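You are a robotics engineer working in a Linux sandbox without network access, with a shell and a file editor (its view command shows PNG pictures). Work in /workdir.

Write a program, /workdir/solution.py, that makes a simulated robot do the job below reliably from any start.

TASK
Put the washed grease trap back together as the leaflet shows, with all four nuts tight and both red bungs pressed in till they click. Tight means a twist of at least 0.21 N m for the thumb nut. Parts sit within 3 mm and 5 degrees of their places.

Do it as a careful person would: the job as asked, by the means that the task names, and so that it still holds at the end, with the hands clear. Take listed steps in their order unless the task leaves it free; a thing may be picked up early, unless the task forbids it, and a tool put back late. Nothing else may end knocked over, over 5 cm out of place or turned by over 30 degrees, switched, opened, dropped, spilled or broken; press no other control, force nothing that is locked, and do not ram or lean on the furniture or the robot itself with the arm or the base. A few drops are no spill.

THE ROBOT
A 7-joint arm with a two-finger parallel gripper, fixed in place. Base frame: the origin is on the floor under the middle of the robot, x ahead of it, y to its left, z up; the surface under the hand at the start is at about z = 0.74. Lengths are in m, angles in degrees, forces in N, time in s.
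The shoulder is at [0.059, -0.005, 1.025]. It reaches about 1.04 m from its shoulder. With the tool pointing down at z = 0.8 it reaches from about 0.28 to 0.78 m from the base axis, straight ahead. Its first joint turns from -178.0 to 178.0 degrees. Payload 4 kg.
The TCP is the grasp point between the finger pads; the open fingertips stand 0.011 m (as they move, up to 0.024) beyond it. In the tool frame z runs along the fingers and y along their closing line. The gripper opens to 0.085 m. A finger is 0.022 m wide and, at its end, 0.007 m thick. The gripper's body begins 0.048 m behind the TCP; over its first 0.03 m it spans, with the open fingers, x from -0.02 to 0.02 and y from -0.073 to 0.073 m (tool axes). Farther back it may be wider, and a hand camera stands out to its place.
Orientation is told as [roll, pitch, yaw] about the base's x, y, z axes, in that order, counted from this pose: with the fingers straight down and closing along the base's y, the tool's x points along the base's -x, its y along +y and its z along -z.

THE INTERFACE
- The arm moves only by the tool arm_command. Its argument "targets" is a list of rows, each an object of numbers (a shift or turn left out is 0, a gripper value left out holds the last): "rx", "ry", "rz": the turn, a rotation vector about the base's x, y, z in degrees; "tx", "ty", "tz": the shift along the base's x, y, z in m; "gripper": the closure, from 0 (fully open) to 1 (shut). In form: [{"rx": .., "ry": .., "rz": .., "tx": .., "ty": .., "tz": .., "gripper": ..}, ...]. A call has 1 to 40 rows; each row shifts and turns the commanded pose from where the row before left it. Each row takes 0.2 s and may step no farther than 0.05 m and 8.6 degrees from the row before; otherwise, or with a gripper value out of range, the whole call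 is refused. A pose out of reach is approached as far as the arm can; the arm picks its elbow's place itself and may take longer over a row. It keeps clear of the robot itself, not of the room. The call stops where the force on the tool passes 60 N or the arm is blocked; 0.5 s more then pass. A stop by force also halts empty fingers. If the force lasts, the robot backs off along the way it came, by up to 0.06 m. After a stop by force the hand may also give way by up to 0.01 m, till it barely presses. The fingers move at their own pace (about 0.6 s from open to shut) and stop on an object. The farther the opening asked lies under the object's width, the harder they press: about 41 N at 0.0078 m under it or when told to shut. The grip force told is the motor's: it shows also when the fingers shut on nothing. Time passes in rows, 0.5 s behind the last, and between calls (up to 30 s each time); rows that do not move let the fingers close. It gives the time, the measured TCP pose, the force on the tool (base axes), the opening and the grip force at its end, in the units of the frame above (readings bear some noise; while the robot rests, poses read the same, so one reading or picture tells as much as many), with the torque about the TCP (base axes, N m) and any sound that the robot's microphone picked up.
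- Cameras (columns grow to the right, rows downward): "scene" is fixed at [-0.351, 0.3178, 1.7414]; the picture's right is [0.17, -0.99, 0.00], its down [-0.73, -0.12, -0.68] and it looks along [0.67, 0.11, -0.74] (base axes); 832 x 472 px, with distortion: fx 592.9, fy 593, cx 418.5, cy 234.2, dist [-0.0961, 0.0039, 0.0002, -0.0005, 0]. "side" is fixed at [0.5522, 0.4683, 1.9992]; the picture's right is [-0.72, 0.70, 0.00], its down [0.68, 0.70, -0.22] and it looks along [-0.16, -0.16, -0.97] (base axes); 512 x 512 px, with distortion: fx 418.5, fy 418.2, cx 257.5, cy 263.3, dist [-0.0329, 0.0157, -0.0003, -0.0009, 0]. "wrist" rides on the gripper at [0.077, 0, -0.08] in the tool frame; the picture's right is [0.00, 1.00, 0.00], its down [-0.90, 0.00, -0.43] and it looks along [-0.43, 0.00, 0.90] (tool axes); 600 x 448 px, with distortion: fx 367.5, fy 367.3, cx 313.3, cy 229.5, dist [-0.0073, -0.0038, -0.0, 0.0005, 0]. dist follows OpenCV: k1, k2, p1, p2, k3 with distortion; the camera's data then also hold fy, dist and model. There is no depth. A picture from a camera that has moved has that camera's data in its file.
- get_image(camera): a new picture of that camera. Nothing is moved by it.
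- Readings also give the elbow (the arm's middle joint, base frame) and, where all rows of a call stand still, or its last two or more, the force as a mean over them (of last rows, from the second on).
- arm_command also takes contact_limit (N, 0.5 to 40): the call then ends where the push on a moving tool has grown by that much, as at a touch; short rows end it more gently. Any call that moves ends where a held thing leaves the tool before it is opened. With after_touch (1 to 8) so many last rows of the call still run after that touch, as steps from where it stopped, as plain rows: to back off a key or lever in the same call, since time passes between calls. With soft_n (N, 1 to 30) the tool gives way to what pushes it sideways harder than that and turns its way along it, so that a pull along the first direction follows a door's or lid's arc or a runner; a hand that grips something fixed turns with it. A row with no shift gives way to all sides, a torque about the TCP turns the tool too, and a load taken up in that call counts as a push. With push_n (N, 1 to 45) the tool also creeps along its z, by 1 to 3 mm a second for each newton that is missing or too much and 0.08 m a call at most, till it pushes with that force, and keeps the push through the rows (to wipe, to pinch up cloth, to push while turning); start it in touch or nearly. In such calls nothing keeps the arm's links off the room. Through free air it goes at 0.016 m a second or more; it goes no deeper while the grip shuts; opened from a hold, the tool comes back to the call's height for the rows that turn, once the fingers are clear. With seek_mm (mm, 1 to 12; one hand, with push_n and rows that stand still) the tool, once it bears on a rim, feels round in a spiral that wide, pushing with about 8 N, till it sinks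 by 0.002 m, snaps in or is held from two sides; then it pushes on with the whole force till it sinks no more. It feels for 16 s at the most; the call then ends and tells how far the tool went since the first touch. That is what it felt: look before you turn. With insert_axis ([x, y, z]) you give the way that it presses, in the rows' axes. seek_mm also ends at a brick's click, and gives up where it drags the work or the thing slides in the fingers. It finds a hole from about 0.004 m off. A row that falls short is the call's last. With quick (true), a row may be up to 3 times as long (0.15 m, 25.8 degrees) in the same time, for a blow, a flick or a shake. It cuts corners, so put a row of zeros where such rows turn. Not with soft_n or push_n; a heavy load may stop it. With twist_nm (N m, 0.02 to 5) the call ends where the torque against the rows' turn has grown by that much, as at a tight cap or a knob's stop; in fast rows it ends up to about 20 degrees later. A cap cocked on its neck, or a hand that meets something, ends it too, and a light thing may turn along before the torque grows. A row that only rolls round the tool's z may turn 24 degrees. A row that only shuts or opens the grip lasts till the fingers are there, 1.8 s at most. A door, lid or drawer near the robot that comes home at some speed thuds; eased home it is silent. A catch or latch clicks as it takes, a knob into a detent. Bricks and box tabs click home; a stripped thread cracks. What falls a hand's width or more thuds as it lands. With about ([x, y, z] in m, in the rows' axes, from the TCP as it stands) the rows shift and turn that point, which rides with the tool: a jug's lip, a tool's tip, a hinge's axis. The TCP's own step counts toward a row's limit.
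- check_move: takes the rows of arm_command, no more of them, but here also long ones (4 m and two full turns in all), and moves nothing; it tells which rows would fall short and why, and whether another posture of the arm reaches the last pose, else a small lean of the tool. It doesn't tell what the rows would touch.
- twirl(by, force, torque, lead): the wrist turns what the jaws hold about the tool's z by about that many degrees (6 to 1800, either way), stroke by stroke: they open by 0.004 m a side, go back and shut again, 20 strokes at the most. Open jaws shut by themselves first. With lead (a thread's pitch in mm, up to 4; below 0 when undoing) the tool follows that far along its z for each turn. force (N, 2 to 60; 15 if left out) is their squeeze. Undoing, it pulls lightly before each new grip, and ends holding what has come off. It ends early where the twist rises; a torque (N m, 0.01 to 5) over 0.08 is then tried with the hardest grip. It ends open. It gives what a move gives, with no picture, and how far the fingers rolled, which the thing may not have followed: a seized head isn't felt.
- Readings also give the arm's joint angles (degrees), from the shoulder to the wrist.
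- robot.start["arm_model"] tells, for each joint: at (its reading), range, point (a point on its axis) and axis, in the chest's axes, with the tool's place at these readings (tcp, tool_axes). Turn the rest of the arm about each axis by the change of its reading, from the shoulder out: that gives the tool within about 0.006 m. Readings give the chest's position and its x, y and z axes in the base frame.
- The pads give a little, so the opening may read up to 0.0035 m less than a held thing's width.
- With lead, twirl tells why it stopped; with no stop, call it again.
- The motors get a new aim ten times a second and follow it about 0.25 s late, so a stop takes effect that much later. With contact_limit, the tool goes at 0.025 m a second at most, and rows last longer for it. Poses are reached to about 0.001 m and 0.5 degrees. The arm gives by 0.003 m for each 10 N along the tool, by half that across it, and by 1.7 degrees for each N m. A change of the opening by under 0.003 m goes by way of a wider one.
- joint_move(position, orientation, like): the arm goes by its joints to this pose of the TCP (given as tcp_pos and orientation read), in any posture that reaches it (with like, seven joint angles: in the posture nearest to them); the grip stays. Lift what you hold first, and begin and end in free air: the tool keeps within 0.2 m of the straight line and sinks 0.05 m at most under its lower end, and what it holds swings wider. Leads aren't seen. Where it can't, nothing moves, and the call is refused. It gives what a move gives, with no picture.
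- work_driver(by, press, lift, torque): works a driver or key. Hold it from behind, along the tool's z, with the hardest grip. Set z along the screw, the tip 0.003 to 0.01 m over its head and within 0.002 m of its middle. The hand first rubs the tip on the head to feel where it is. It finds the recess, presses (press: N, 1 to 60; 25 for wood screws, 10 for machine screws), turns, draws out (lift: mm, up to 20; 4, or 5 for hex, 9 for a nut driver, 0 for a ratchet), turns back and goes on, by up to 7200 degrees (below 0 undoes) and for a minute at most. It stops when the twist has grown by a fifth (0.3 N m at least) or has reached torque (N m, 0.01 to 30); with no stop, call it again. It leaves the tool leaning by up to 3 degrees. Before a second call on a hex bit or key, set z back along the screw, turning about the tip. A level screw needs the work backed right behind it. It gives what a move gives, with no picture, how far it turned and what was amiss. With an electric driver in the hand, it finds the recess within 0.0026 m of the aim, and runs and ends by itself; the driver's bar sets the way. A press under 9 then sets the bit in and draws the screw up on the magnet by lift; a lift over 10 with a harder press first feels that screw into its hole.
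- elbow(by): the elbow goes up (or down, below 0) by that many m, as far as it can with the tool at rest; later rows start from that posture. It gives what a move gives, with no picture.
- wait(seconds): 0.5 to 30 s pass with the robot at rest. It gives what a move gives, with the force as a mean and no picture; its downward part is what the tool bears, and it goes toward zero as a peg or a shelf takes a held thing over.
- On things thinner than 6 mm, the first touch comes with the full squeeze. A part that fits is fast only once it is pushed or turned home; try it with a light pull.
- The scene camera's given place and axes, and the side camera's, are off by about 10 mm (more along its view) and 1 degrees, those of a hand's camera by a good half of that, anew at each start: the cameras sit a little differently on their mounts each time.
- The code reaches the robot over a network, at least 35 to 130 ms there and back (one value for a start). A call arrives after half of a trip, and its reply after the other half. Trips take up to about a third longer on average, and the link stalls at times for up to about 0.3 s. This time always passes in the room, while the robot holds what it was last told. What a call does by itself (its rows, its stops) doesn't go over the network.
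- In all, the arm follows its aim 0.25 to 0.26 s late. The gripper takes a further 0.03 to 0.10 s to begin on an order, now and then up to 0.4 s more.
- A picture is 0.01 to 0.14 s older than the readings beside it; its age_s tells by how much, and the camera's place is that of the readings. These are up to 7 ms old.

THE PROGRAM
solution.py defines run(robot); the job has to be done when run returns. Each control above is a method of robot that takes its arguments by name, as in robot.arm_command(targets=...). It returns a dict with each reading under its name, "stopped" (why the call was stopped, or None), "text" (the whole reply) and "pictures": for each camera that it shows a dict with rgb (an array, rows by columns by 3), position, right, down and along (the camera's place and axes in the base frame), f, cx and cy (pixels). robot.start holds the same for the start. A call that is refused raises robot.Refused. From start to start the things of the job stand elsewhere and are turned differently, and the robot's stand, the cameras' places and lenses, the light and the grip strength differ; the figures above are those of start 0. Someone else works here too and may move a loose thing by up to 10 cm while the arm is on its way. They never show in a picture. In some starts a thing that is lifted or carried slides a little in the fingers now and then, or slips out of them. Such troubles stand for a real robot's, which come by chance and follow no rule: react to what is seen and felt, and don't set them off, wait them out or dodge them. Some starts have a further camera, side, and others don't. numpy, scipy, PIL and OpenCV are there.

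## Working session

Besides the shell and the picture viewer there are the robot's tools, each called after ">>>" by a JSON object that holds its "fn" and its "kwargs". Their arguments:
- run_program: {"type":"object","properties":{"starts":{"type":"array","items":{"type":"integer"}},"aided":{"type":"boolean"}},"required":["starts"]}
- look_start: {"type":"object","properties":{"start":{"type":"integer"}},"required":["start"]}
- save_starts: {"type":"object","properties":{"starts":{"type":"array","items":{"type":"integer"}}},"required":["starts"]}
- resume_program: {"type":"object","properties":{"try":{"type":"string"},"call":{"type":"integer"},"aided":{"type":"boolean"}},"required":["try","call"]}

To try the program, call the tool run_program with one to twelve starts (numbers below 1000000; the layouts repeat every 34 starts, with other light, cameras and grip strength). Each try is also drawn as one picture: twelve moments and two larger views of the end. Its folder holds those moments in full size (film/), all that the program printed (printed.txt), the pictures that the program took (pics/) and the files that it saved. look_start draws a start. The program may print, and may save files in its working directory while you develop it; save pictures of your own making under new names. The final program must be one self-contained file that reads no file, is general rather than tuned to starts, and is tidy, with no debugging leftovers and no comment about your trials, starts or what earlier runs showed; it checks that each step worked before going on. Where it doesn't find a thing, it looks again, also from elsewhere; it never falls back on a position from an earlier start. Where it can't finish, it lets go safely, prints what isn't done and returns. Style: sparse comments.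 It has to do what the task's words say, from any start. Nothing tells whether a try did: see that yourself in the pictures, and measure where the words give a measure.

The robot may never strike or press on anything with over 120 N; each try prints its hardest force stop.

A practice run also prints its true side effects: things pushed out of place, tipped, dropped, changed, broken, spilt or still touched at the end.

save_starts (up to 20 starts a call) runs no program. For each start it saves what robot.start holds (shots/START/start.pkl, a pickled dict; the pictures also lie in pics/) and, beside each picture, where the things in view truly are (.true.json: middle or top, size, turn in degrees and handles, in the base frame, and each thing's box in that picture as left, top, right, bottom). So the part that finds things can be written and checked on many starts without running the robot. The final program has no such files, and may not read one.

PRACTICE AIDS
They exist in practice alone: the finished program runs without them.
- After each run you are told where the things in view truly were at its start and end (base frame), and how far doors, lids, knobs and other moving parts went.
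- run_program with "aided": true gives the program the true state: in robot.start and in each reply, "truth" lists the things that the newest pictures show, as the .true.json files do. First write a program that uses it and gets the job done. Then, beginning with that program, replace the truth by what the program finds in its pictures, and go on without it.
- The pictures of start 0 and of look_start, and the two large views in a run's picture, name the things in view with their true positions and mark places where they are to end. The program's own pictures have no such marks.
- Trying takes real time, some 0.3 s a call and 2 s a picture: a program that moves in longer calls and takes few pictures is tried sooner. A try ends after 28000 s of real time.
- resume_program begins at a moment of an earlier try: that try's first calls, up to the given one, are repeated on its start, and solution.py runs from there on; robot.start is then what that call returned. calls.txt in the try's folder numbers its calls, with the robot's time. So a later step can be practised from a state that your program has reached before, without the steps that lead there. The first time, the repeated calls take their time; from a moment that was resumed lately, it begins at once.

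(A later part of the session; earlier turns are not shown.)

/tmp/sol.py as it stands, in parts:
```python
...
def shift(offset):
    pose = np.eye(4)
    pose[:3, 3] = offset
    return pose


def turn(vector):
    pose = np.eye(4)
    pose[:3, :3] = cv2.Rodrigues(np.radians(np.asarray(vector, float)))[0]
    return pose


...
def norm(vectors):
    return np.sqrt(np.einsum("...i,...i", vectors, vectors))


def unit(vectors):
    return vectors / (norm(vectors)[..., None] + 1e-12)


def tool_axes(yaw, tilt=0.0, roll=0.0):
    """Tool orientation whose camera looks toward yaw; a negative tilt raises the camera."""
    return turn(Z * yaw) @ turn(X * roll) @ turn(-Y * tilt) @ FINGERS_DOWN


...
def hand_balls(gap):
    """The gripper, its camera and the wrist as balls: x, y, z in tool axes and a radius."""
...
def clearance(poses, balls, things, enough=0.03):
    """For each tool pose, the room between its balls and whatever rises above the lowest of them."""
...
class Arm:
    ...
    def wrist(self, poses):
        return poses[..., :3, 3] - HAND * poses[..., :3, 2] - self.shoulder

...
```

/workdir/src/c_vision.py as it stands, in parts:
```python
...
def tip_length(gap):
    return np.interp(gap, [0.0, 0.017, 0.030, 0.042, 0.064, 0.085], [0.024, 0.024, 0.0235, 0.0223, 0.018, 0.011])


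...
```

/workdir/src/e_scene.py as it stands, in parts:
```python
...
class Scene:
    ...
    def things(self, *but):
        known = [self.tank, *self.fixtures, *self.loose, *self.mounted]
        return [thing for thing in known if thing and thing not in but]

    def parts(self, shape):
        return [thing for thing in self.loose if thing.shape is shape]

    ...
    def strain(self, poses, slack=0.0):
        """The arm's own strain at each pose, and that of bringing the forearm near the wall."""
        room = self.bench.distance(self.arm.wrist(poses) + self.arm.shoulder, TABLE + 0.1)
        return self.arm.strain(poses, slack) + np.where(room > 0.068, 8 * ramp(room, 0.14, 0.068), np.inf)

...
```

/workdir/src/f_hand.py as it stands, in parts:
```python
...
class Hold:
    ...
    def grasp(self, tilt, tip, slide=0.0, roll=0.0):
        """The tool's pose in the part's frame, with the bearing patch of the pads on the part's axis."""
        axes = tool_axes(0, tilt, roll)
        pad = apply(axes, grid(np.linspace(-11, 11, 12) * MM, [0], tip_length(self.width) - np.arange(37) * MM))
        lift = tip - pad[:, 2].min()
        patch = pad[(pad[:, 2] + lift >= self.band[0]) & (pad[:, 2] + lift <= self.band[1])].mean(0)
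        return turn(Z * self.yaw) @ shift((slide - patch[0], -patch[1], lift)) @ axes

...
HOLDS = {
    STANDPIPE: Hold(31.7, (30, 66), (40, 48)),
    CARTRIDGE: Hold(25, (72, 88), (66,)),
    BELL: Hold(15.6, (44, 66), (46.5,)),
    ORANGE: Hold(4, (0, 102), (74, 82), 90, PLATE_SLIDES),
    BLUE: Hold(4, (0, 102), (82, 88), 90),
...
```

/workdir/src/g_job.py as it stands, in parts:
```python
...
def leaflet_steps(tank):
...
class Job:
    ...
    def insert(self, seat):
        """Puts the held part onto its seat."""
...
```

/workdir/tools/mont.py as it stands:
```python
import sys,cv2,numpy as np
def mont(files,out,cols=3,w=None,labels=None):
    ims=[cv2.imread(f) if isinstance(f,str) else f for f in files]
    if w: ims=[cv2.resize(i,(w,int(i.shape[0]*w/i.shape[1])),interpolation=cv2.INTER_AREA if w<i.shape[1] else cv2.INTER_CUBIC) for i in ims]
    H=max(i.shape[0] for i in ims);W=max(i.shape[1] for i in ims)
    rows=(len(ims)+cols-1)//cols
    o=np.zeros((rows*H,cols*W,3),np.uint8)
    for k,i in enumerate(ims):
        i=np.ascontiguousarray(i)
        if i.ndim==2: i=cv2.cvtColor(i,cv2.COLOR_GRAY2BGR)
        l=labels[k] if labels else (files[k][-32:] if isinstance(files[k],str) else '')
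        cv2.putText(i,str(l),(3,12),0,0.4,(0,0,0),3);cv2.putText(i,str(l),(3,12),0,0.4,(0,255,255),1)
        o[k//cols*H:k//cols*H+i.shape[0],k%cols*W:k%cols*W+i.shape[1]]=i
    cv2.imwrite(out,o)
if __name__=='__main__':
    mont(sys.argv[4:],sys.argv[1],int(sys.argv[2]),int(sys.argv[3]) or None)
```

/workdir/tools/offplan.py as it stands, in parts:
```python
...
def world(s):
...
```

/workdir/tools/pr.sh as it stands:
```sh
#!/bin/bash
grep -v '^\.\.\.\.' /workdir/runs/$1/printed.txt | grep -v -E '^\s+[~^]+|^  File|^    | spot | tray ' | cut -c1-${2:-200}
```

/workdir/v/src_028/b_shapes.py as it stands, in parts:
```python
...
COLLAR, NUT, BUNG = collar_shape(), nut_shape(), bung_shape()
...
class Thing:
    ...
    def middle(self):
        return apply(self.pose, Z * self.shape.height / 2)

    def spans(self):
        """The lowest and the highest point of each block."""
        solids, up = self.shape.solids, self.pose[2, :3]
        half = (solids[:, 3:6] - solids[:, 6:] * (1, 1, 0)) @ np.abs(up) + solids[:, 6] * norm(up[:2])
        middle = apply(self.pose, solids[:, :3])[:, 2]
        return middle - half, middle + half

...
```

```bash
cd /workdir && cat src/e_scene.py
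```

```text
# ---------------------------------------------------------------- what stands where

PARTS = {LID: 1, BASKET: 1, ORANGE: 1, BLUE: 1, BLACK: 1, BELL: 1, CARTRIDGE: 1, STANDPIPE: 1, BUNG: 2, NUT: 4, COLLAR: 4}
SIGHT = unit(np.array([-0.33, 0, 0.94]))
FAIR, SURE = 0.52, 0.62
REVERSIBLE = (STANDPIPE, COLLAR)


class Scene:
    def __init__(self, arm):
        self.arm = arm
        self.bench = self.tank = self.last_view = None
        self.fixtures, self.loose, self.mounted = [], [], []

    def things(self, *but):
        known = [self.tank, *self.fixtures, *self.loose, *self.mounted]
        return [thing for thing in known if thing and thing not in but]

    def parts(self, shape):
        return [thing for thing in self.loose if thing.shape is shape]

    def screens(self):
        return [thing for thing in self.things() if thing.spans()[1].max() > TABLE + 0.08]

    def top(self):
        return next((thing for thing in self.mounted if thing.shape is LID), self.tank)

    def look(self):
        self.last_view = self.arm.look()
        return self.last_view

    # ------------------------------------------------------------ getting about

    def strain(self, poses, slack=0.0):
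        """The arm's own strain at each pose, and that of bringing the forearm near the wall."""
        room = self.bench.distance(self.arm.wrist(poses) + self.arm.shoulder, TABLE + 0.1)
        return self.arm.strain(poses, slack) + np.where(room > 0.068, 8 * ramp(room, 0.14, 0.068), np.inf)

    def routes(self, goal):
        start = self.arm.aim
        yield [start, goal]
        for detour, rise in itertools.product((False, True), (0.03, 0.06, 0.1, 0.15, 0.2, 0.26, 0.33, 0.4)):
            level = min(start[2, 3], goal[2, 3]) + rise
            ends = [self.arm.drawn_in(raised(pose, max(0.0, level - pose[2, 3]))) for pose in (start, goal)]
            if detour:
                hub = shift([*apply(self.bench.pose, X * 0.15)[:2], level])
                ends.insert(1, hub @ tool_axes(heading(hub[:3, 3] - self.arm.shoulder) + 180))
            yield [start, *ends, goal]

    def route(self, goal, gap):
        """The first way that keeps well clear of everything, or else the clearest that does not touch."""
        balls = np.vstack([hand_balls(gap), hand_balls(self.arm.gap), self.arm.load])
        best, most = None, 5 * MM
        for corners in self.routes(goal):
            path = [pose for a, b in zip(corners, corners[1:]) if not np.allclose(a, b)
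                    for pose in (*self.arm.blend(a, b), b)] or [goal]
            easy = np.abs(self.arm.posture(np.array([self.arm.aim, *path]))[1] - 61) < 53
            if np.all(easy[1:] >= easy[:-1]):
                between = [shift((b[:3, 3] - a[:3, 3]) / 2) @ a for a, b in zip([self.arm.aim, *path], path)]
                room = clearance([self.arm.aim, *between, *path], balls, self.things())
                if room.min() >= min(0.016, room[0], room[-1]) - 2 * MM:
                    return path
                if room.min() > most:
                    best, most = path, room.min()
        return best

    def travel(self, goal, gap=None):
        arm = self.arm
        arm.raise_elbow()
        for attempt in range(3):
            path = self.route(arm.leaned(goal), arm.gap if gap is None else gap)
            if path is None:
                raise Failed("there is no clear way")
            stop = arm.follow(path, gap, rest=2)
            if not stop:
                return
            if attempt or "force" not in stop:
                arm.unwind()
        raise Failed(f"the arm was stopped ({stop})")

    # ------------------------------------------------------------ choosing views

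    def viewpoint(self, target, distance, yaw, tilt):
        mount = inverse(self.last_view.tool) @ self.last_view.pose
        return shift(target) @ tool_axes(yaw, tilt) @ shift(-SIGHT * distance - mount[:3, 3])

    def sightings(self, tool, points, screens):
        """Which points the camera would see from a tool pose, and from which directions."""
        view = self.last_view
        eye = (tool @ inverse(view.tool) @ view.pose)[:3, 3]
        seen = view.shows(apply(view.tool @ inverse(tool), points), ())
        for thing in screens:
            if seen.any():
                seen[seen] = ~thing.hides(points[seen], eye)
        return seen * ramp(norm(eye - points), 0.75, 0.3) * unit(eye - points)[:, 2], unit(eye - points)

    def explore(self, points, views, distance=0.3):
        """Adds the view that shows most of the points that the views so far show poorly."""
        screens = self.screens()
        past = [self.sightings(view.tool, points, screens) for view in views]
        need = np.prod([np.ones(len(points))] + [1 - 0.75 * worth for worth, _ in past], axis=0)
        targets, left = [need @ points / need.sum()], need.copy()
        for _ in range(4 if np.ptp(points, axis=0).max() > 0.1 else 0):
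            targets.append(points[left.argmax()])
            left *= ramp(norm(points - targets[-1]), 0.05, 0.2)
        poses = np.array([self.viewpoint(target, distance + back, yaw, tilt) for target in targets
                          for back, yaw, tilt in grid((0, 0.1), range(0, 360, 30), (-45, -25, -5, 15))])
        poses = poses[self.strain(poses) < 2.5]
        if len(poses):
            poses = poses[clearance(poses, np.vstack([hand_balls(WIDE), self.arm.load]), self.things()) > 0.02]

        def gain(pose):
            worth, sight = self.sightings(pose, points, screens)
            for old_worth, old_sight in past:
                worth = worth * np.where(old_worth > 0, ramp(norm(sight - old_sight), -0.05, 0.35), 1)
            return worth @ need * (1 - norm(turn_between(self.arm.aim, pose)) / 600)

        for pose in sorted((pose for pose in poses if pose[2, 3] > TABLE + 0.15), key=gain, reverse=True)[:6]:
            try:
                self.travel(pose, None if len(self.arm.load) else WIDE)
            except Failed:
                continue
            views.append(self.look())
            return

    # ------------------------------------------------------------ the first survey

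    def table_bearing(self):
        """Where the green trays lie, as seen from the shoulder."""
        view = View(self.arm.robot.start["pictures"]["scene"], Camera(), self.arm.pose, self.arm.gap)
        rgb = view.rgb + 4
        green = (rgb[..., 1] > 1.15 * np.maximum(rgb[..., 0], rgb[..., 2])) & (rgb[..., 1] > 45)
        rows, columns = np.nonzero(cv2.erode(green.astype(np.uint8), np.ones((3, 3))))
        rays = np.c_[columns, rows, np.ones(len(rows))] @ (view.pose[:3, :3] @ np.linalg.inv(view.lens)).T
        spots = view.pose[:3, 3] + rays * (TABLE - view.pose[2, 3]) / rays[:, 2:] - self.arm.shoulder
        spots = spots[norm(spots) < 1.1]
        if len(spots) < 200:
            return heading(self.arm.pose[:3, 3] - self.arm.shoulder)
        return np.percentile(heading(spots.T), [3, 97]).mean()

    def overview(self, bearing):
        stops = [(-30, 60), (0, 60), (30, 60), (30, 300), (0, 300), (-30, 300)]
        self.arm.follow([raised(self.arm.aim, max(0.0, 1.15 - self.arm.aim[2, 3]))], WIDE)
        views = []
        for side, yaw in stops[::-1 if self.arm.reading["joint angles"][6] > 0 else 1]:
            self.travel(stand(*self.arm.shoulder[:2], 1.19, bearing + side) @ shift(X * 0.42) @ tool_axes(yaw))
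            views.append(self.look())
        return views

    def circle_tank(self):
        target, views = apply(self.tank.pose, Z * RIM * MM), []
        stops = [(315, 10), (215, -40), (180, -45), (145, -40), (45, 10)]
        for yaw, tilt in stops[::1 if self.arm.reading["joint angles"][6] > 0 else -1]:
            yaw += heading(target - self.arm.shoulder)
            poses = [self.viewpoint(target, 0.33, yaw, tilt + more) for more in sorted(range(-24, 25, 4), key=abs)]
            pose = next((pose for pose in poses if self.arm.strain(pose) < 2.5), poses[0])
            self.travel(self.arm.drawn_in(raised(pose, max(0.0, 1.05 - pose[2, 3]))), WIDE)
            views.append(self.look())
        return views

    def find_tank(self, sweep):
        tanks = [Thing(TANK, pose) for pose in sweep.best(TANK, 0, 3)]
        tanks = [tank for tank in tanks if colour_share(tank, sweep.views) > 0.3]
        if not tanks:
            raise Failed("the tank is not to be seen")
        return tanks[0]

    def gauge(self, views):
        """Settles the camera's seat, the tank's pose and which end of the tank is which."""
        camera, trials = self.arm.camera, []
        for slide in (0, -0.028, 0.028):
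            camera.offset = np.eye(4)
            trials.append((*calibrate(Thing(TANK, self.tank.pose @ shift(X * slide)), views), camera.offset))
        self.tank, score, camera.offset = max(trials, key=second)
        for view in views:
            view.mask_fingers()
        ends = [support(Thing(FITTINGS, self.tank.pose @ turn(Z * yaw)), views, [self.tank]) for yaw in (0, 180)]
        log("gauge", score, ends, self.tank.place, camera.offset[:3, 3] / MM)  #DBG
        self.tank.pose = self.tank.pose @ turn(Z * 180 * np.argmax(ends))
        return score > 0.55 and max(ends) > 0.4

    def find_leaflet(self, views):
        sweep, found = Sweep(views, self.bench.pose @ shift(X * 0.62), (0.2, 0.45), 2 * MM, 2), []
        for height in LEAFLET_RULES[1:]:
            rule = apply(LEAFLET_LEAN, X * height * MM)
            for pose in sweep.best(RULE, rule[2], 2, range(-30, 31)):
                face = Sweep(views, pose @ shift(-rule) @ LEAFLET_LEAN, (0.3, 0.4), 2 * MM, 2)
                found += face.find(LEAFLET, [0], [self.tank], 1, [0])
        log("leaflet", [score for _, score in found])  #DBG
        return [thing for thing, _ in sorted(found, key=second, reverse=True)[:1]]

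    def find_trays(self, views):
        """Finds the three trays: the best candidates, one of each size, that do not overlap."""
        patches = [(self.bench.pose @ shift(X * 0.3), (0.36, 0.66))]
        patches += [(stand(*lid.place[:2], TABLE), (0.27, 0.27)) for lid in self.parts(LID)]
        sweeps = [Sweep(views, patch, half, 2 * MM, 2, self.things(self.bench)) for patch, half in patches]
        found = [[[], *([pair] for sweep in sweeps for pair in sweep.find(shape, [0], self.things(), 5))]
                 for shape in TRAYS]

        def worth(pairs):
            apart = all(norm(a.place - b.place) > 0.15 for (a, _), (b, _) in itertools.combinations(pairs, 2))
            return apart * sum(score - 0.35 for _, score in pairs)

        for tray, score in max((sum(choice, []) for choice in itertools.product(*found)), key=worth):
            log("tray", TRAYS.index(tray.shape), tray.place, score)  #DBG
            self.fixtures.append(Thing(tray.shape, raised(tray.pose, self.tank.place[2] - tray.place[2])))

    def survey(self):
        bearing = self.arm.facing = self.table_bearing()
        views = self.overview(bearing)
        self.arm.camera.balance(views)
        for _ in range(3):
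            for view in views:
                view.mask_fingers(25)
            sweep = Sweep(views, stand(0, 0, TABLE, bearing) @ shift(X * 0.5), (0.55, 0.85), 2.5 * MM, 2)
            benches = [fit(Thing(BENCH, pose), views, freedom(pose[:3, 3], (10, 10, 0), Z), reaches=(16, 10, 6))
                       for pose in sweep.best(BENCH, 0, 3, range(-25, 26))]
            if not benches:
                raise Failed("the table is not to be seen")
            self.bench, self.tank = benches[0][0], self.find_tank(sweep)
            self.fixtures = [self.bench]
            views += self.circle_tank()
            for view in views:
                view.mask_fingers(25)
            if self.gauge(views):
                break
        else:
            raise Failed("the tank could not be measured")
        benches = [fit(bench, views, freedom(bench.place, (10, 10, 0), Z), [self.tank], (10, 5, 3)) for bench, _ in benches]
        self.bench.pose = max(benches, key=second)[0].pose
        log("bench", [score for _, score in benches], self.bench.place, heading(self.bench.pose[:, 0]))  #DBG
        self.arm.facing = heading(self.bench.pose[:, 0])
        self.fixtures += self.find_leaflet(views)
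        self.take_stock(views)
        self.find_trays(views)

    # ------------------------------------------------------------ finding the parts

    def trays(self):
        return [thing for thing in self.fixtures if thing.shape in TRAYS]

    def floors(self):
        """What loose parts may lie on, and how high that is over the table."""
        inside = RIM + 3 if self.top().shape is LID else 7
        return [(self.top(), inside * MM), *((tray, 4 * MM) for tray in self.trays())]

    def floor_under(self, point):
        table = self.tank.place[2]
        return table + max([0] + [height for thing, height in self.floors() if table + height < point[2]
                                  and thing.distance(np.r_[point[:2], table + height - 1.5 * MM]) < 0])

    def missing(self, shape):
        return PARTS[shape] - sum(thing.shape is shape for thing in self.loose + self.mounted)

    def table_cells(self):
        cells = apply(self.bench.pose, grid(np.arange(0.01, 0.62, 0.03), np.arange(-0.57, 0.58, 0.03), [0.012]))
        cells = cells[norm(cells - self.arm.shoulder) < 0.98]
        for thing in self.things(*self.trays()):
            cells = cells[thing.distance(cells) > 0.008]
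        return cells

    def sweep(self, big, views, patch, half):
        return Sweep(views, patch, half, 2 * MM, 2) if big else Sweep(views, patch, half, screens=self.screens())

    def spot_parts(self, shapes, views, patch, half, least):
        """Notes the missing parts that the views show standing upright."""
        for big in (True, False):
            sweep = self.sweep(big, views, patch, half)
            for shape in (shape for shape in shapes if bool(shape.period) == big and self.missing(shape)):
                lifts = np.array((16, 10) if shape is LID else (4,) if big else (0, 4)) * MM
                for thing, score in sweep.find(shape, lifts, self.things(), self.missing(shape)):
                    log("spot", shape.name, thing.middle, slant(thing.pose), score, thing)  #DBG
                    if score > least:
                        self.loose.append(thing)

    def take_stock(self, views):
        """Looks over the whole table, into ever more corners, until no part is missing."""
        cells = self.table_cells()
        for _ in range(12):
            self.spot_parts(PARTS, views, self.bench.pose @ shift(X * 0.32), (0.38, 0.66), FAIR)
            if not any(map(self.missing, PARTS)):
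                return
            self.explore(cells, views)

    def likeliest(self, shape, poses, views, perches):
        """The best supported part among rough poses, favouring those that rest on a floor or a perch."""
        def footing(thing):
            floors = [perch[2] for perch in perches if norm(perch - thing.place) < 0.01]
            gap = np.abs(np.subtract([self.floor_under(thing.middle), *floors], thing.bottom)).min()
            return 1.0 if shape.period else 0.75 + 0.25 * ramp(gap, 3.5 * MM, 1.3 * MM)

        thing, score = (sift(shape, poses, views, self.things(), footing) + [(None, 0.0)])[0]
        if thing and shape in REVERSIBLE and slant(thing.pose) > 90:
            thing.pose = thing.pose @ reversal(shape)
        log("likeliest", shape.name, len(views), score, *((thing.middle, slant(thing.pose), thing) if thing else ()))  #DBG
        return thing, score

    def examine(self, shape, spot, views, hunches, perches):
        """The round part that lies anyhow near a spot, as seen closely and from more sides while in doubt."""
        spot = np.r_[spot[:2], self.floor_under(spot)]
        points = spot + (circle(6) + Z) * shape.extent / 2
        views = [view for view in views if norm(view.pose[:3, 3] - spot) < 0.36
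                 and view.shows(points, self.screens()).mean() > 0.8][-3:]
        for count, least in enumerate((SURE, FAIR, 0.38)):
            for _ in range(max(2 - len(views), min(count, 1))):
                self.explore(points, views, 0.2 + shape.extent / 2)
            if len(views) < 2:
                break
            poses = [*hunches, *tumbles(shape, views, spot, self.things())]
            thing, score = self.likeliest(shape, poses, views, perches)
            if score > least:
                return thing
            if score < 0.3:
                break
            hunches = [thing.pose]
        return None

    def suspects(self, shape, views, patch, half):
        """Spots on the table or the fitted lid where something unknown lies, the plainest first."""
        sweep, spots = Sweep(views, patch, half, 3 * MM, screens=self.things()), []
        for height in (0, RIM * MM)[:1 + (self.top().shape is LID)]:
            spots += [(spot, weight) for spot, weight in sweep.strays(shape, height + 9 * MM)
                      if weight > 0.45 and spot[2] - self.floor_under(spot) < 0.02
                      and self.bench.distance(np.r_[spot[:2], TABLE - 0.02]) < 0]
        return [spot for spot, _ in sorted(spots, key=second, reverse=True)]

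    def search(self, shape, cells, rounds, hunches=(), perches=()):
        """Looks over the cells from ever new sides; true once one more part of the shape is found."""
        local = apply(inverse(self.bench.pose), cells) * (1, 1, 0)
        patch, half = self.bench.pose @ shift((local.min(0) + local.max(0)) / 2), np.ptp(local, axis=0)[:2] / 2 + 0.2
        lifts = {0, *(height for _, height in self.floors()), *(perch[2] - TABLE for perch in perches)}
        views, tried = [], []
        for count in range(rounds):
            for _ in range(2):
                self.explore(cells, views, 0.25 + shape.extent / 2)
            if not views:
                break
            self.review(views)
            self.spot_parts([other for other in PARTS if other is not shape], views, patch, half, SURE)
            sweep = self.sweep(shape.period, views, patch, half - 0.15 + shape.extent)
            poses = itertools.chain(hunches, *(sweep.best(shape, lift, 7) for lift in lifts))
            thing, score = self.likeliest(shape, poses, views, perches)
            if shape.period and score > (FAIR if count else SURE):
                self.loose.append(thing)
                return True
            spots = [] if shape.period else [(spot, []) for spot in self.suspects(shape, views, patch, half)]
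            if not shape.period and score > 0.4:
                spots.insert(0, (thing.middle, [thing.pose]))
            for spot, poses in spots:
                if len(tried) < 3 * (count + 1) and all(norm(spot - old) > shape.extent / 2 + 0.01 for old in tried):
                    tried.append(spot)
                    log("examine", spot)  #DBG
                    thing = self.examine(shape, spot, views, poses, perches)
                    if thing:
                        self.loose.append(thing)
                        return True
        return False

    def find_again(self, thing, perches=()):
        """Forgets where a part was and looks for it near by."""
        log("find again", thing.shape.name)  #DBG
        self.loose = [other for other in self.loose if other is not thing]
        cells = thing.middle + np.vstack([circle(3) * 0.01, circle(8) * 0.04, circle(8) * 0.1, circle(8) * 0.15])
        cells[:, 2] = [self.floor_under(cell + Z) + 0.015 for cell in cells]
        self.search(thing.shape, cells, 3, [thing.pose], perches)

    def track_trays(self, views, reaches):
        for tray in self.trays():
            others = self.things(tray)
            seen, score = fit(tray, views, freedom(tray.place, (3, 3, 0), Z), others, reaches)
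            if score > max(0.5, support(tray, views, others) + 0.03):
                log("tray moved", (seen.place - tray.place) / MM, score)  #DBG
                tray.pose = seen.pose

    def review(self, views):
        """Brings the trays and the small loose parts up to date, forgetting those that are plainly gone."""
        for reaches in ((40, 24, 12, 6, 3), (8, 4, 3)):
            self.track_trays(views, reaches)
        for thing in list(self.loose):
            near = [view for view in views if norm(view.pose[:3, 3] - thing.middle) < 0.45]
            if not thing.shape.period and len(sights_of(thing, near, self.things(thing))) > 1:
                seen, score = fit(thing, near, freedom(thing.place, (3, 3, 0)), self.things(thing), (8, 4))
                thing.pose = seen.pose
                if score < 0.33:
                    log("NOTE gone", thing.shape.name, thing.place, score)  #DBG
                    self.loose.remove(thing)

    def refine(self, thing, views):
        """The thing as the views show it, standing on what is under it, or None if it is no longer there."""
        others, level = self.things(thing), np.delete(leeway(thing), 2, axis=1)
        seen, _ = fit(thing, views, leeway(thing) if thing.shape.period else level, others, (8, 4))
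        drop = seen.bottom - self.floor_under(seen.middle)
        if thing.shape is not LID and abs(drop) < 3 * MM:
            seen, _ = fit(Thing(seen.shape, raised(seen.pose, -drop)), views, level, others)
        score = support(seen, views[-1:], others) * (0.4 + 0.6 * colour_share(seen, views, others, 0.8))
        log("refine", thing.shape.name, (seen.place - thing.place) / MM, slant(seen.pose), score, seen)  #DBG
        return seen if score > (0.4 if len(views) == 1 and slant(seen.pose) < 20 else 0.3) else None

    def confirm(self, thing, views, needed=1):
        """Whether a part sits at its pose, as judged from at least so many views."""
        for _ in range(4):
            seen, score = fit(thing, views, leeway(thing, 0.4), self.things())
            score *= 0.4 + 0.6 * colour_share(seen, views, self.things(), 0.8)
            log("CHECK", thing.shape.name, (seen.place - thing.place) / MM, slant(seen.pose), score, seen)  #DBG
            if len(views) >= needed and score > 0.4 and norm(seen.place - thing.place) < 2.8 * MM and slant(seen.pose) < 4:
                return True
            self.explore(apply(thing.pose, thing.shape.edges[::4, :3]), views, 0.2 + thing.shape.extent)
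        return False

    def move_tank(self, change):
        for thing in (self.tank, *self.mounted):
            thing.pose = change @ thing.pose

    def track_tank(self, views, screens=(), reaches=(8, 4, 3)):
        """Follows the tank if the views show that it has shifted; false if they do not show it where it was."""
        top = self.top()
        others = [*self.things(top), *screens]
        seen, score = fit(top, views, freedom(top.place, (2, 2, 0), (0, 0, 0.7)), others, reaches)
        change = seen.pose @ inverse(top.pose)
        studs = apply(self.tank.pose, np.c_[STUDS, np.zeros(4)] * MM)
        moved = norm(apply(change, studs) - studs).max()
        log("track", (seen.place - top.place)[:2] / MM, moved / MM, score, support(top, views, others))  #DBG
        if score > 0.45 and moved > 1.3 * MM and score > support(top, views, others) + 0.04:
            self.move_tank(change)
        return score > 0.45

    def find_tank_again(self):
        top, views = self.top(), []
        rim = apply(self.tank.pose, grid((-0.2, 0, 0.2), (-0.1, 0.1), [RIM * MM]))
        for count in range(6):
            self.explore(rim, views, 0.33)
            if count and views:
                sweep = Sweep(views, top.pose, (0.33, 0.3), 2 * MM, 2)
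                fits = [fit(Thing(top.shape, pose), views, freedom(pose[:3, 3], (4, 4, 0), 2 * Z), (), (8, 4, 3))
                        for pose in [top.pose, *sweep.best(top.shape, 0, 3, range(-60, 61, 2))]]
                seen, score = max(fits, key=second)
                log("tank again", (seen.place - top.place) / MM, [pair[1] for pair in fits])  #DBG
                if score > 0.64 - 0.04 * count:
                    return self.move_tank(seen.pose @ inverse(top.pose))
        raise Failed("the tank is not to be seen")
```

```bash
cd /workdir && ls runs/030_start5 runs/030_start5/film runs/030_start5/pics; cat runs/030_start5/calls.txt | sed -n 25,40p | cut -c1-200
```

```text
runs/030_start5:
calls.txt
film
film.png
log.pkl
pics
printed.txt
solution.py
trace.txt

runs/030_start5/film:
00_0s.png
01_7s.png
02_13s.png
03_27s.png
04_34s.png
05_41s.png
06_46s.png
07_68s.png
08_103s.png
09_117s.png
10_154s.png
11_154s.png

runs/030_start5/pics:
000_scene.json
000_scene.png
000_side.json
000_side.png
000_wrist.json
000_wrist.png
004_wrist.json
004_wrist.png
006_wrist.json
006_wrist.png
009_wrist.json
009_wrist.png
012_wrist.json
012_wrist.png
014_wrist.json
014_wrist.png
017_wrist.json
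017_wrist.png
021_wrist.json
021_wrist.png
023_wrist.json
023_wrist.png
026_wrist.json
026_wrist.png
028_wrist.json
028_wrist.png
032_wrist.json
032_wrist.png
035_wrist.json
035_wrist.png
048_wrist.json
048_wrist.png
050_wrist.json
050_wrist.png
052_wrist.json
052_wrist.png
25 50.4 s get_image
26 67.9 s arm_command
27 68.0 s get_image
28 102.9 s arm_command
29 104.9 s arm_command
30 106.1 s arm_command
31 107.2 s arm_command
32 108.4 s arm_command
33 109.6 s arm_command
34 111.7 s arm_command
35 113.5 s arm_command
36 116.8 s arm_command
37 117.0 s get_image
38 119.5 s arm_command
39 119.5 s get_image
40 121.7 s arm_command
```

```bash
cd /workdir && python3 tools/mont.py v/a.png 2 800 runs/030_start5/film/08_103s.png runs/030_start5/pics/052_wrist.png
```

```text
(no output)
```

View /workdir/v/a.png

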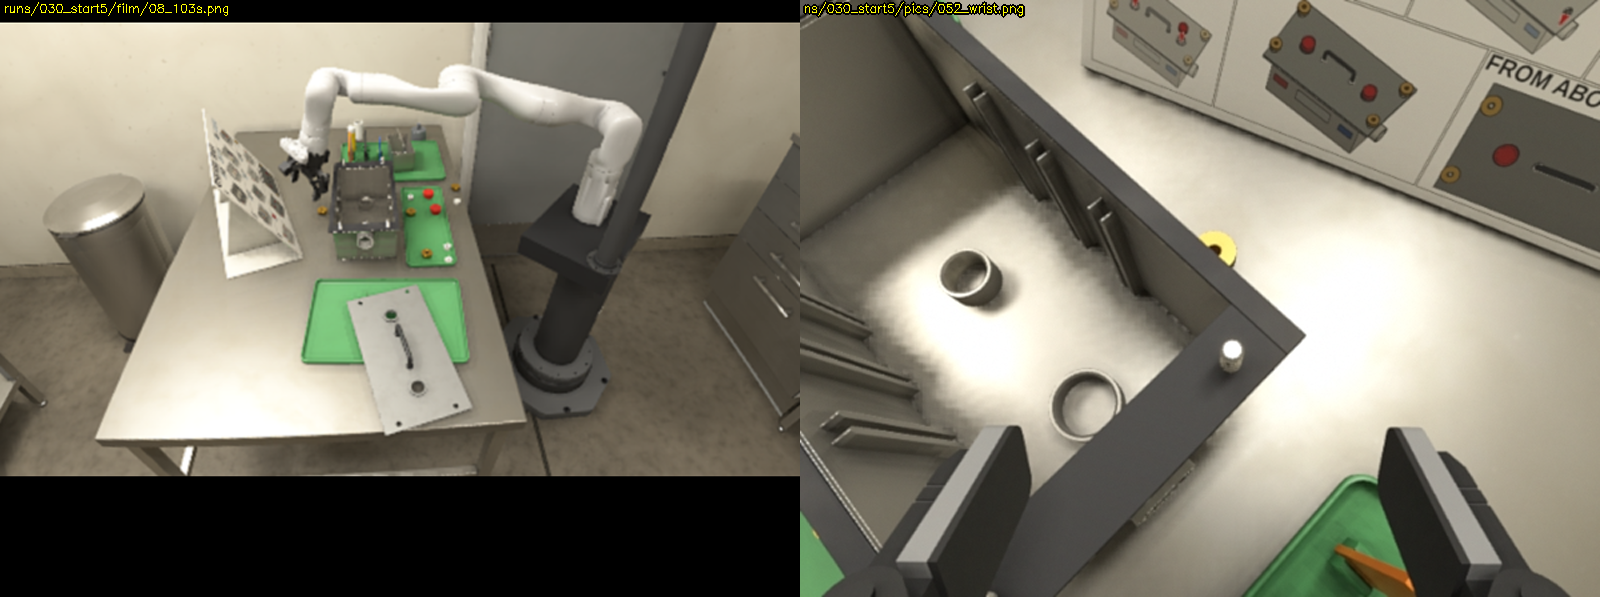

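```bash
cd /workdir && cat /tmp/l6.py; cat tools/lib.py | head -70; grep -n "NUT\b\|COLLAR\b" src/b_shapes.py; grep -n "def tray" -A16 src/b_shapes.py; grep -n "^TANK\|^LID\|def tank\|def lid" -A12 src/b_shapes.py | head -80
```

```text
import sys;sys.path.insert(0,'/workdir/tools')
from offplan import *
r,j=world(5);sc=j.scene;h=j.hand;a=j.arm
n=min(sc.parts(NUT),key=lambda t:norm(t.place-[.643,.508,.74]))
print('shoulder',a.shoulder,'nut',n.place,'reach',norm((n.place-a.shoulder)[:2]),'in tank',apply(inverse(sc.tank.pose),n.place),'shoulder in tank',apply(inverse(sc.tank.pose),a.shoulder))
for t in sc.things(n): 
    if t.distance(n.middle,.745)<.15: print(t.shape.name,t.distance(n.middle,.745),apply(inverse(sc.tank.pose),t.place))
steps=leaflet_steps(sc.tank);sc.mounted=[Thing(s.shape,s.pose) for s in steps[7:15]];sc.loose=[n,*sc.parts(BUNG)]
for _ in range(8):
    t=time.time();p=h.plan([n],steps[15],_);w=p.grasp if p.drag is not None else p.pose@p.grasp
    print(apply(inverse(sc.tank.pose),n.place),p.cost,p.opening,p.drag,180-slant(w),norm(a.wrist(w)),p.seat is steps[15],round(time.time()-t),flush=True)
    if p.drag is None: break
    n.pose=shift(p.drag)@n.pose
import sys,pickle,time,glob
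sys.path.insert(0,'/workdir/tools')
from mont import mont
for _f in sorted(glob.glob('/workdir/src/[a-y]_*.py')): exec(compile(open(_f).read(),_f,'exec'))
def log(*a): print(*a)
np.set_printoptions(precision=3,suppress=True,linewidth=170)
STARTS=(0,2,4,5,8,11,13,18,22,24,26,29)
def toolpose(p,o):
    T=shift(p);T[:3,:3]=Rotation.from_euler('xyz',o,degrees=True).as_matrix();return T@FINGERS_DOWN
def load(run):
    V=pickle.load(open(f'/workdir/runs/{run}/views.pkl','rb'));cam=Camera()
    views=[View(v,cam,toolpose(v['tcp'],v['ori']),v.get('gap',.085)) for v in V];cam.balance(views)
    T={}
    for v in V:
        for t in v.get('truth') or []: T[(t['name'],tuple(np.round(t['centre'],2)))]=t
    return views,cam,list(T.values())
def draw(view,things,z=1,crop=None,others=None):
    im=view.rgb[...,::-1].astype(np.uint8).copy(); im[view.free==0]//=2; im[view.free==0,0]+=60
    lo=np.zeros(2,int)
    if crop is not None:
        u=view.pixels(view.outline(things[0])[0]);c=(u.min(0)+u.max(0))/2;h=(u.max(0)-u.min(0)).max()/2+15
        lo=np.clip(c-h,0,(560,400)).astype(int);hi=np.clip(c+h,lo+30,view.size).astype(int);im=im[lo[1]:hi[1],lo[0]:hi[0]];z=crop/max(hi-lo)
    im=cv2.resize(im,None,fx=z,fy=z,interpolation=cv2.INTER_CUBIC)
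    for t in things:
        if not len(t.shape.edges): continue
        ok=view.visible_edges(t,[o for o in (things if others is None else others) if o is not t])
        for q in view.pixels(view.outline(t)[0])[ok]: cv2.circle(im,tuple(np.round(((q-lo+.5)*z-.5)*16).astype(int)),14,(255,0,255),-1,cv2.LINE_AA,4)
    return im
def he(cam): return np.r_[cam.offset[:3,3]*1000,turn_between(np.eye(4),cam.offset)]
ALL={s.name:s for s in (TANK,LID,BASKET,ORANGE,BLUE,BLACK,BELL,CARTRIDGE,STANDPIPE,BUNG,NUT,COLLAR,LEAFLET,BENCH)}
def shape_of(t):
    return next(s for n,s in ALL.items() if n.split()[0] in t['name'].split())
def true_thing(t):
    sh=shape_of(t);return Thing(sh,stand(*t['centre'][:2],t['foot_top_z'][0] if not t['tilt'] else t['centre'][2]-sh.height/2,t['yaw']))
def undump(L): return [Thing(TRAYS[i] if n=='tray' else ALL[n],p) for n,i,p in L]
class Run:
    def __init__(s,name):
        s.dir=glob.glob(f'/workdir/runs/{name}*')[0] if '_' not in name else f'/workdir/runs/{name}'
        s.L=pickle.load(open(s.dir+'/log.pkl','rb'));s.cam=Camera();s.cam.offset,s.cam.white=s.L['offset'],s.L['white'];s.M=s.L['views']
        s.files=sorted(glob.glob(s.dir+'/pics/*_wrist.png'),key=lambda f:int(f.split('/')[-1].split('_')[0]))[-len(s.M):]
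    def view(s,i):
        m=s.M[i];rgb=cv2.imread(s.files[i])[...,::-1]
        return View(dict(m,rgb=rgb),s.cam,m['tool'],m['gap'])
    def things(s,i): return undump(s.M[i]['things'])
    def held(s,i):
        h=s.M[i]['held'];return [Thing(ALL[h[0]],s.M[i]['tool']@h[1])] if h else []
282:COLLAR, NUT, BUNG = collar_shape(), nut_shape(), bung_shape()
222:def tray_shape(hy):
223-    shape = Shape("tray", 13.5, colour="green")
224-    shape.frame(170.5, hy, 13.5, corner=15, step=12)
225-    shape.paint(grid(range(-150, 151, 30), (12 - hy, hy - 12), [4]), Z)
226-    shape.block(170.5, hy, 0, 4)
227-    for side in (-1, 1):
228-        shape.block(1.5, hy, 0, 14, x=side * 169)
229-        shape.block(170.5, 1.5, 0, 14, y=side * (hy - 1.5))
230-    return shape
231-
232-
233-def bench_shape():
234-    """The table, from the middle of its front edge, with the wall at its right."""
235-    shape = Shape("bench", 0, 360)
236-    shape.line((0, -600, 0), (0, 600, 0), step=15)
237-    for y in (-600, 600):
238-        shape.line((0, y, 0), (450, y, 0), step=15)
84:def tank_shape():
85-    shape = Shape("tank", RIM, colour="dark")
86-    shape.frame(156, 83, RIM)
87-    shape.frame(156, 83, RIM - 3, -Z)
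88-    shape.frame(127.4, 72.5, RIM)
89-    shape.paint(grid((-142, 142), range(-40, 41, 10), [RIM]), Z)
90-    for x, y in STUDS:
91-        shape.rod((x, y, RIM + 3), (x, y, RIM + 18), 4)
92-        shape.block(4, 4, RIM, RIM + 19.3, x, y, 4)
93-    for side in (-1, 1):
94-        shape.block(14.2, 83, RIM - 5, RIM, x=side * 141.8)
95-        shape.block(156, 5.15, RIM - 5, RIM, y=side * 77.85)
96-        shape.block(2, 76.7, 0, RIM, x=side * 129.6)
--
118:def lid_shape():
119-    shape = Shape("lid", 3, colour="pale")
120-    shape.frame(156, 83, 3)
121-    shape.block(156, 83, 0, 3)
122-    shape.block(36, 4, 34.5, 42.8)
123-    shape.paint(grid(range(-120, 121, 40), (-60, -35, 35, 60), [3]), Z)
124-    for x, y in STUDS:
125-        shape.ring(4.8, 3, x=x, y=y, hole=True)
126-    for x in PORTS:
127-        shape.ring(16.5, 8, x=x)
128-        shape.ring(12.9, 8, x=x, hole=True)
129-        shape.block(16.5, 16.5, 3, 8, x, 0, 16.5)
130-    for side in (-1, 1):
--
280:TANK, FITTINGS, LID, BASKET = tank_shape(), fittings_shape(), lid_shape(), basket_shape()
281-STANDPIPE, CARTRIDGE, BELL = standpipe_shape(), cartridge_shape(), bell_shape()
282-COLLAR, NUT, BUNG = collar_shape(), nut_shape(), bung_shape()
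283-ORANGE = baffle_shape("orange", [(71, 102), (71, 0), (47, 0), (47, 32)])
284-BLUE = baffle_shape("blue", [(20, 102), (20, 60), (71, 60), (71, 0)])
285-BLACK = baffle_shape("black", [(71, 102), (71, 0)])
286-
287-
288-class Thing:
289-    def __init__(self, shape, pose):
290-        self.shape, self.pose = shape, pose
291-
292-    @property
```

```bash
cd /workdir && export OMP_NUM_THREADS=1 OPENBLAS_NUM_THREADS=1 && grep -n "def nut_shape" -A14 src/b_shapes.py && cat > /tmp/l7.py <<'E'
import sys;sys.path.insert(0,'/workdir/tools')
from offplan import *
r,j=world(5);sc=j.scene;h=j.hand;a=j.arm
n=min(sc.parts(NUT),key=lambda t:norm(t.place-[.643,.508,.74]))
steps=leaflet_steps(sc.tank);sc.mounted=[Thing(s.shape,s.pose) for s in steps[7:15]];sc.loose=[n]
others=sc.things(n)
out=unit(np.array([1,1,0.]))
for off in (0,.011,.022,.033):
  top=np.r_[n.middle[:2],n.spans()[1].max()]+out*off
  res=[]
  for yaw in range(0,360,10):
    for lean in (6,8,9,10,11,12,13,14,16):
      for side in (-8,0,8):
        R=turn(np.cross(out,Z)*lean+out*side)@tool_axes(yaw)
        for ex in (0,.004,.008):
            p=shift(top+out*ex)@R@shift(-Z*tip_length(0))
            if a.strain(p,.003)<np.inf: res.append((clearance([p],hand_balls(0.),others)[0],yaw,lean,side,ex,norm(a.wrist(p))))
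  res.sort(reverse=True);print('drag',off,np.array(res[:3]));print([np.array(next(x for x in res if x[4]==e)) for e in (0,.004)])
  res=[]
  for yaw in range(0,360,5):
    for tilt in range(-24,25,2):
      for tip in (.005,.009):
        for sl in (-.006,0,.006):
            p=shift(n.place+out*off)@turn(Z*yaw)@HOLDS[NUT].grasp(tilt,tip,sl)
            if a.strain(p,.004)<np.inf: res.append((clearance([p],hand_balls(.035),others)[0],yaw,tilt,tip,sl,norm(a.wrist(p))))
  res.sort(reverse=True);print('grasp',off,np.array(res[:3]))
E
python3 /tmp/l7.py
```

```text
201:def nut_shape():
202-    shape = Shape("nut", 15, 0, "brass")
203-    shape.drum(14, 4, 15, painted=False)
204-    shape.drum(8.5, 0, 4, painted=False, ends=[-1])
205-    shape.paint(circle(8) * 14 + Z * 10, circle(8))
206-    for radius, z, face in ((4.3, 15, Z), (4.3, 0, -Z)):
207-        shape.ring(radius, z, face, hole=True)
208-    shape.disc(9.5, 15)
209-    shape.disc(11, 4, -Z)
210-    return shape
211-
212-
213-def bung_shape():
214-    shape = Shape("bung", 21, 0, "red")
215-    shape.drum(16, 8.8, 21)
drag 0 [[ -0.009 240.      8.      0.      0.004   0.734]
 [ -0.009 210.      8.      0.      0.004   0.734]
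 [ -0.009 230.      8.      0.      0.004   0.734]]
[array([ -0.011, 210.   ,   8.   ,   0.   ,   0.   ,   0.73 ]), array([ -0.009, 240.   ,   8.   ,   0.   ,   0.004,   0.734])]
grasp 0 [[ -0.011 245.    -10.      0.005  -0.006   0.73 ]
 [ -0.011 240.    -10.      0.005  -0.006   0.728]
 [ -0.011 235.    -10.      0.005  -0.006   0.727]]
drag 0.011 [[ -0.009 250.      9.     -8.      0.      0.733]
 [ -0.01  240.     16.      8.      0.008   0.708]
 [ -0.01  210.     16.     -8.      0.008   0.701]]
[array([ -0.009, 250.   ,   9.   ,  -8.   ,   0.   ,   0.733]), array([ -0.01 , 250.   ,  10.   ,  -8.   ,   0.004,   0.731])]
grasp 0.011 [[ -0.009 235.    -12.      0.005   0.      0.721]
 [ -0.009 220.    -12.      0.005   0.      0.719]
 [ -0.009 215.    -12.      0.005   0.      0.719]]
drag 0.022 [[ -0.008 270.     13.     -8.      0.008   0.729]
 [ -0.008 180.     13.     -8.      0.008   0.729]
 [ -0.009 180.     13.      0.      0.008   0.731]]
[array([ -0.01 , 260.   ,  11.   ,  -8.   ,   0.   ,   0.732]), array([ -0.009, 270.   ,  12.   ,  -8.   ,   0.004,   0.731])]
grasp 0.022 [[ -0.01  185.    -16.      0.009  -0.006   0.733]
 [ -0.01  180.    -18.      0.009  -0.006   0.73 ]
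 [ -0.01  175.    -18.      0.005  -0.006   0.735]]
drag 0.033 [[ -0.003 180.     16.      0.      0.008   0.725]
 [ -0.003 180.     14.     -8.      0.004   0.73 ]
 [ -0.003 180.     14.      0.      0.004   0.732]]
[array([ -0.005, 180.   ,  13.   ,  -8.   ,   0.   ,   0.732]), array([ -0.003, 180.   ,  14.   ,  -8.   ,   0.004,   0.73 ])]
grasp 0.033 [[ -0.001 180.    -20.      0.009  -0.006   0.734]
 [ -0.001 175.    -22.      0.009  -0.006   0.734]
 [ -0.003 175.    -22.      0.005  -0.006   0.733]]
```

```bash
cd /workdir && ls runs | grep -E "^022|_start33|_start67"; tail -45 runs/022_start33/solution.py | cut -c1-220; bash tools/pr.sh 022_start33 | tail -50
```

```text
021_start33
022_start33
030_start33
import numpy as np
def run(robot):
    def rep(tag,r):
        c=[t for t in r.get('truth') or [] if 'collar' in t['name'] and abs(t['centre'][0]-.282)<.04 and abs(t['centre'][1]-.3)<.04]
        print(tag,r['t'],r['tcp_pos'],r.get('mean force'),r['torque'],r['finger_gap'],[(t['centre'],t['tilt']) for t in c],(r['stopped'] or '')[:40])
    def go(rows,**k):
        r=robot.arm_command(targets=rows+[{}]*3,**k);rep('go',r);return r
    go([{'tz':.006}])
    for i in range(3): rep('w',robot.wait(seconds=4))
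    go([{'tz':.006}])
    for i in range(3): rep('w',robot.wait(seconds=4))
    a=np.radians(robot.start['orientation'][2]) if 'orientation' in robot.start else np.radians(robot.wait(seconds=.5)['orientation'][2])
    y=np.array([-np.sin(a),np.cos(a)])
    def rock(d): return {'rx':y[0]*d,'ry':y[1]*d}
    for i in range(4):
        go([rock(5),rock(5),rock(-5),rock(-5),rock(-5),rock(-5),rock(5),rock(5)],about=[0,0,-.02])
    go([{'tz':.006}])
    robot.get_image(camera='wrist')
go 476.1 [0.2841, 0.2991, 0.7758] [0.36, -0.58, -2.46] [0.03, -0.01, -0.11] 0.0177 [([0.282, 0.303, 0.754], 2)] 
w 480.8 [0.2841, 0.2992, 0.776] [-0.01, -0.58, -1.85] [0.12, -0.13, -0.08] 0.0177 [([0.282, 0.303, 0.752], 2)] 
w 485.4 [0.284, 0.2991, 0.7764] [0.04, -0.8, -0.17] [0.02, -0.05, -0.12] 0.0172 [([0.282, 0.303, 0.75], 0)] 
w 490.0 [0.284, 0.2991, 0.7764] [0.14, -0.32, 0.48] [0.01, -0.02, -0.11] 0.017 [([0.282, 0.303, 0.75], 0)] 
go 491.1 [0.2845, 0.3002, 0.783] [0.27, -0.05, 1.87] [0.01, 0.02, -0.02] 0.0092 [([0.281, 0.303, 0.75], 0)] stopped in row 3: the held thing left th
w 495.8 [0.2845, 0.3003, 0.783] [-0.08, 0.04, -0.03] [0.02, 0.04, -0.05] 0.0092 [([0.281, 0.303, 0.75], 0)] 
w 500.4 [0.2845, 0.3003, 0.783] [-0.02, 0.02, -0.06] [0.01, -0.01, 0.02] 0.0092 [([0.281, 0.303, 0.75], 0)] 
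w 505.0 [0.2845, 0.3003, 0.783] [-0.11, -0.03, 0.0] [-0.01, 0.01, 0.0] 0.0092 [([0.281, 0.303, 0.75], 0)] 
go 507.8 [0.2854, 0.3004, 0.784] [0.08, 0.15, 0.09] [0.01, 0.0, 0.01] 0.0092 [([0.281, 0.303, 0.75], 0)] 
go 510.7 [0.2844, 0.2999, 0.7832] [-0.23, 0.06, 0.05] [-0.01, 0.0, 0.01] 0.0092 [([0.281, 0.303, 0.75], 0)] 
go 513.5 [0.2844, 0.301, 0.7828] [-0.32, -0.16, -0.01] [-0.02, 0.02, 0.02] 0.0092 [([0.281, 0.303, 0.75], 0)] 
go 516.3 [0.2844, 0.3004, 0.7832] [-0.15, -0.02, 0.25] [-0.02, 0.0, 0.03] 0.0092 [([0.281, 0.303, 0.75], 0)] 
go 517.8 [0.2848, 0.2998, 0.7888] [-0.07, -0.13, 0.12] [-0.03, -0.03, 0.01] 0.0092 [([0.281, 0.303, 0.75], 0)] 
```

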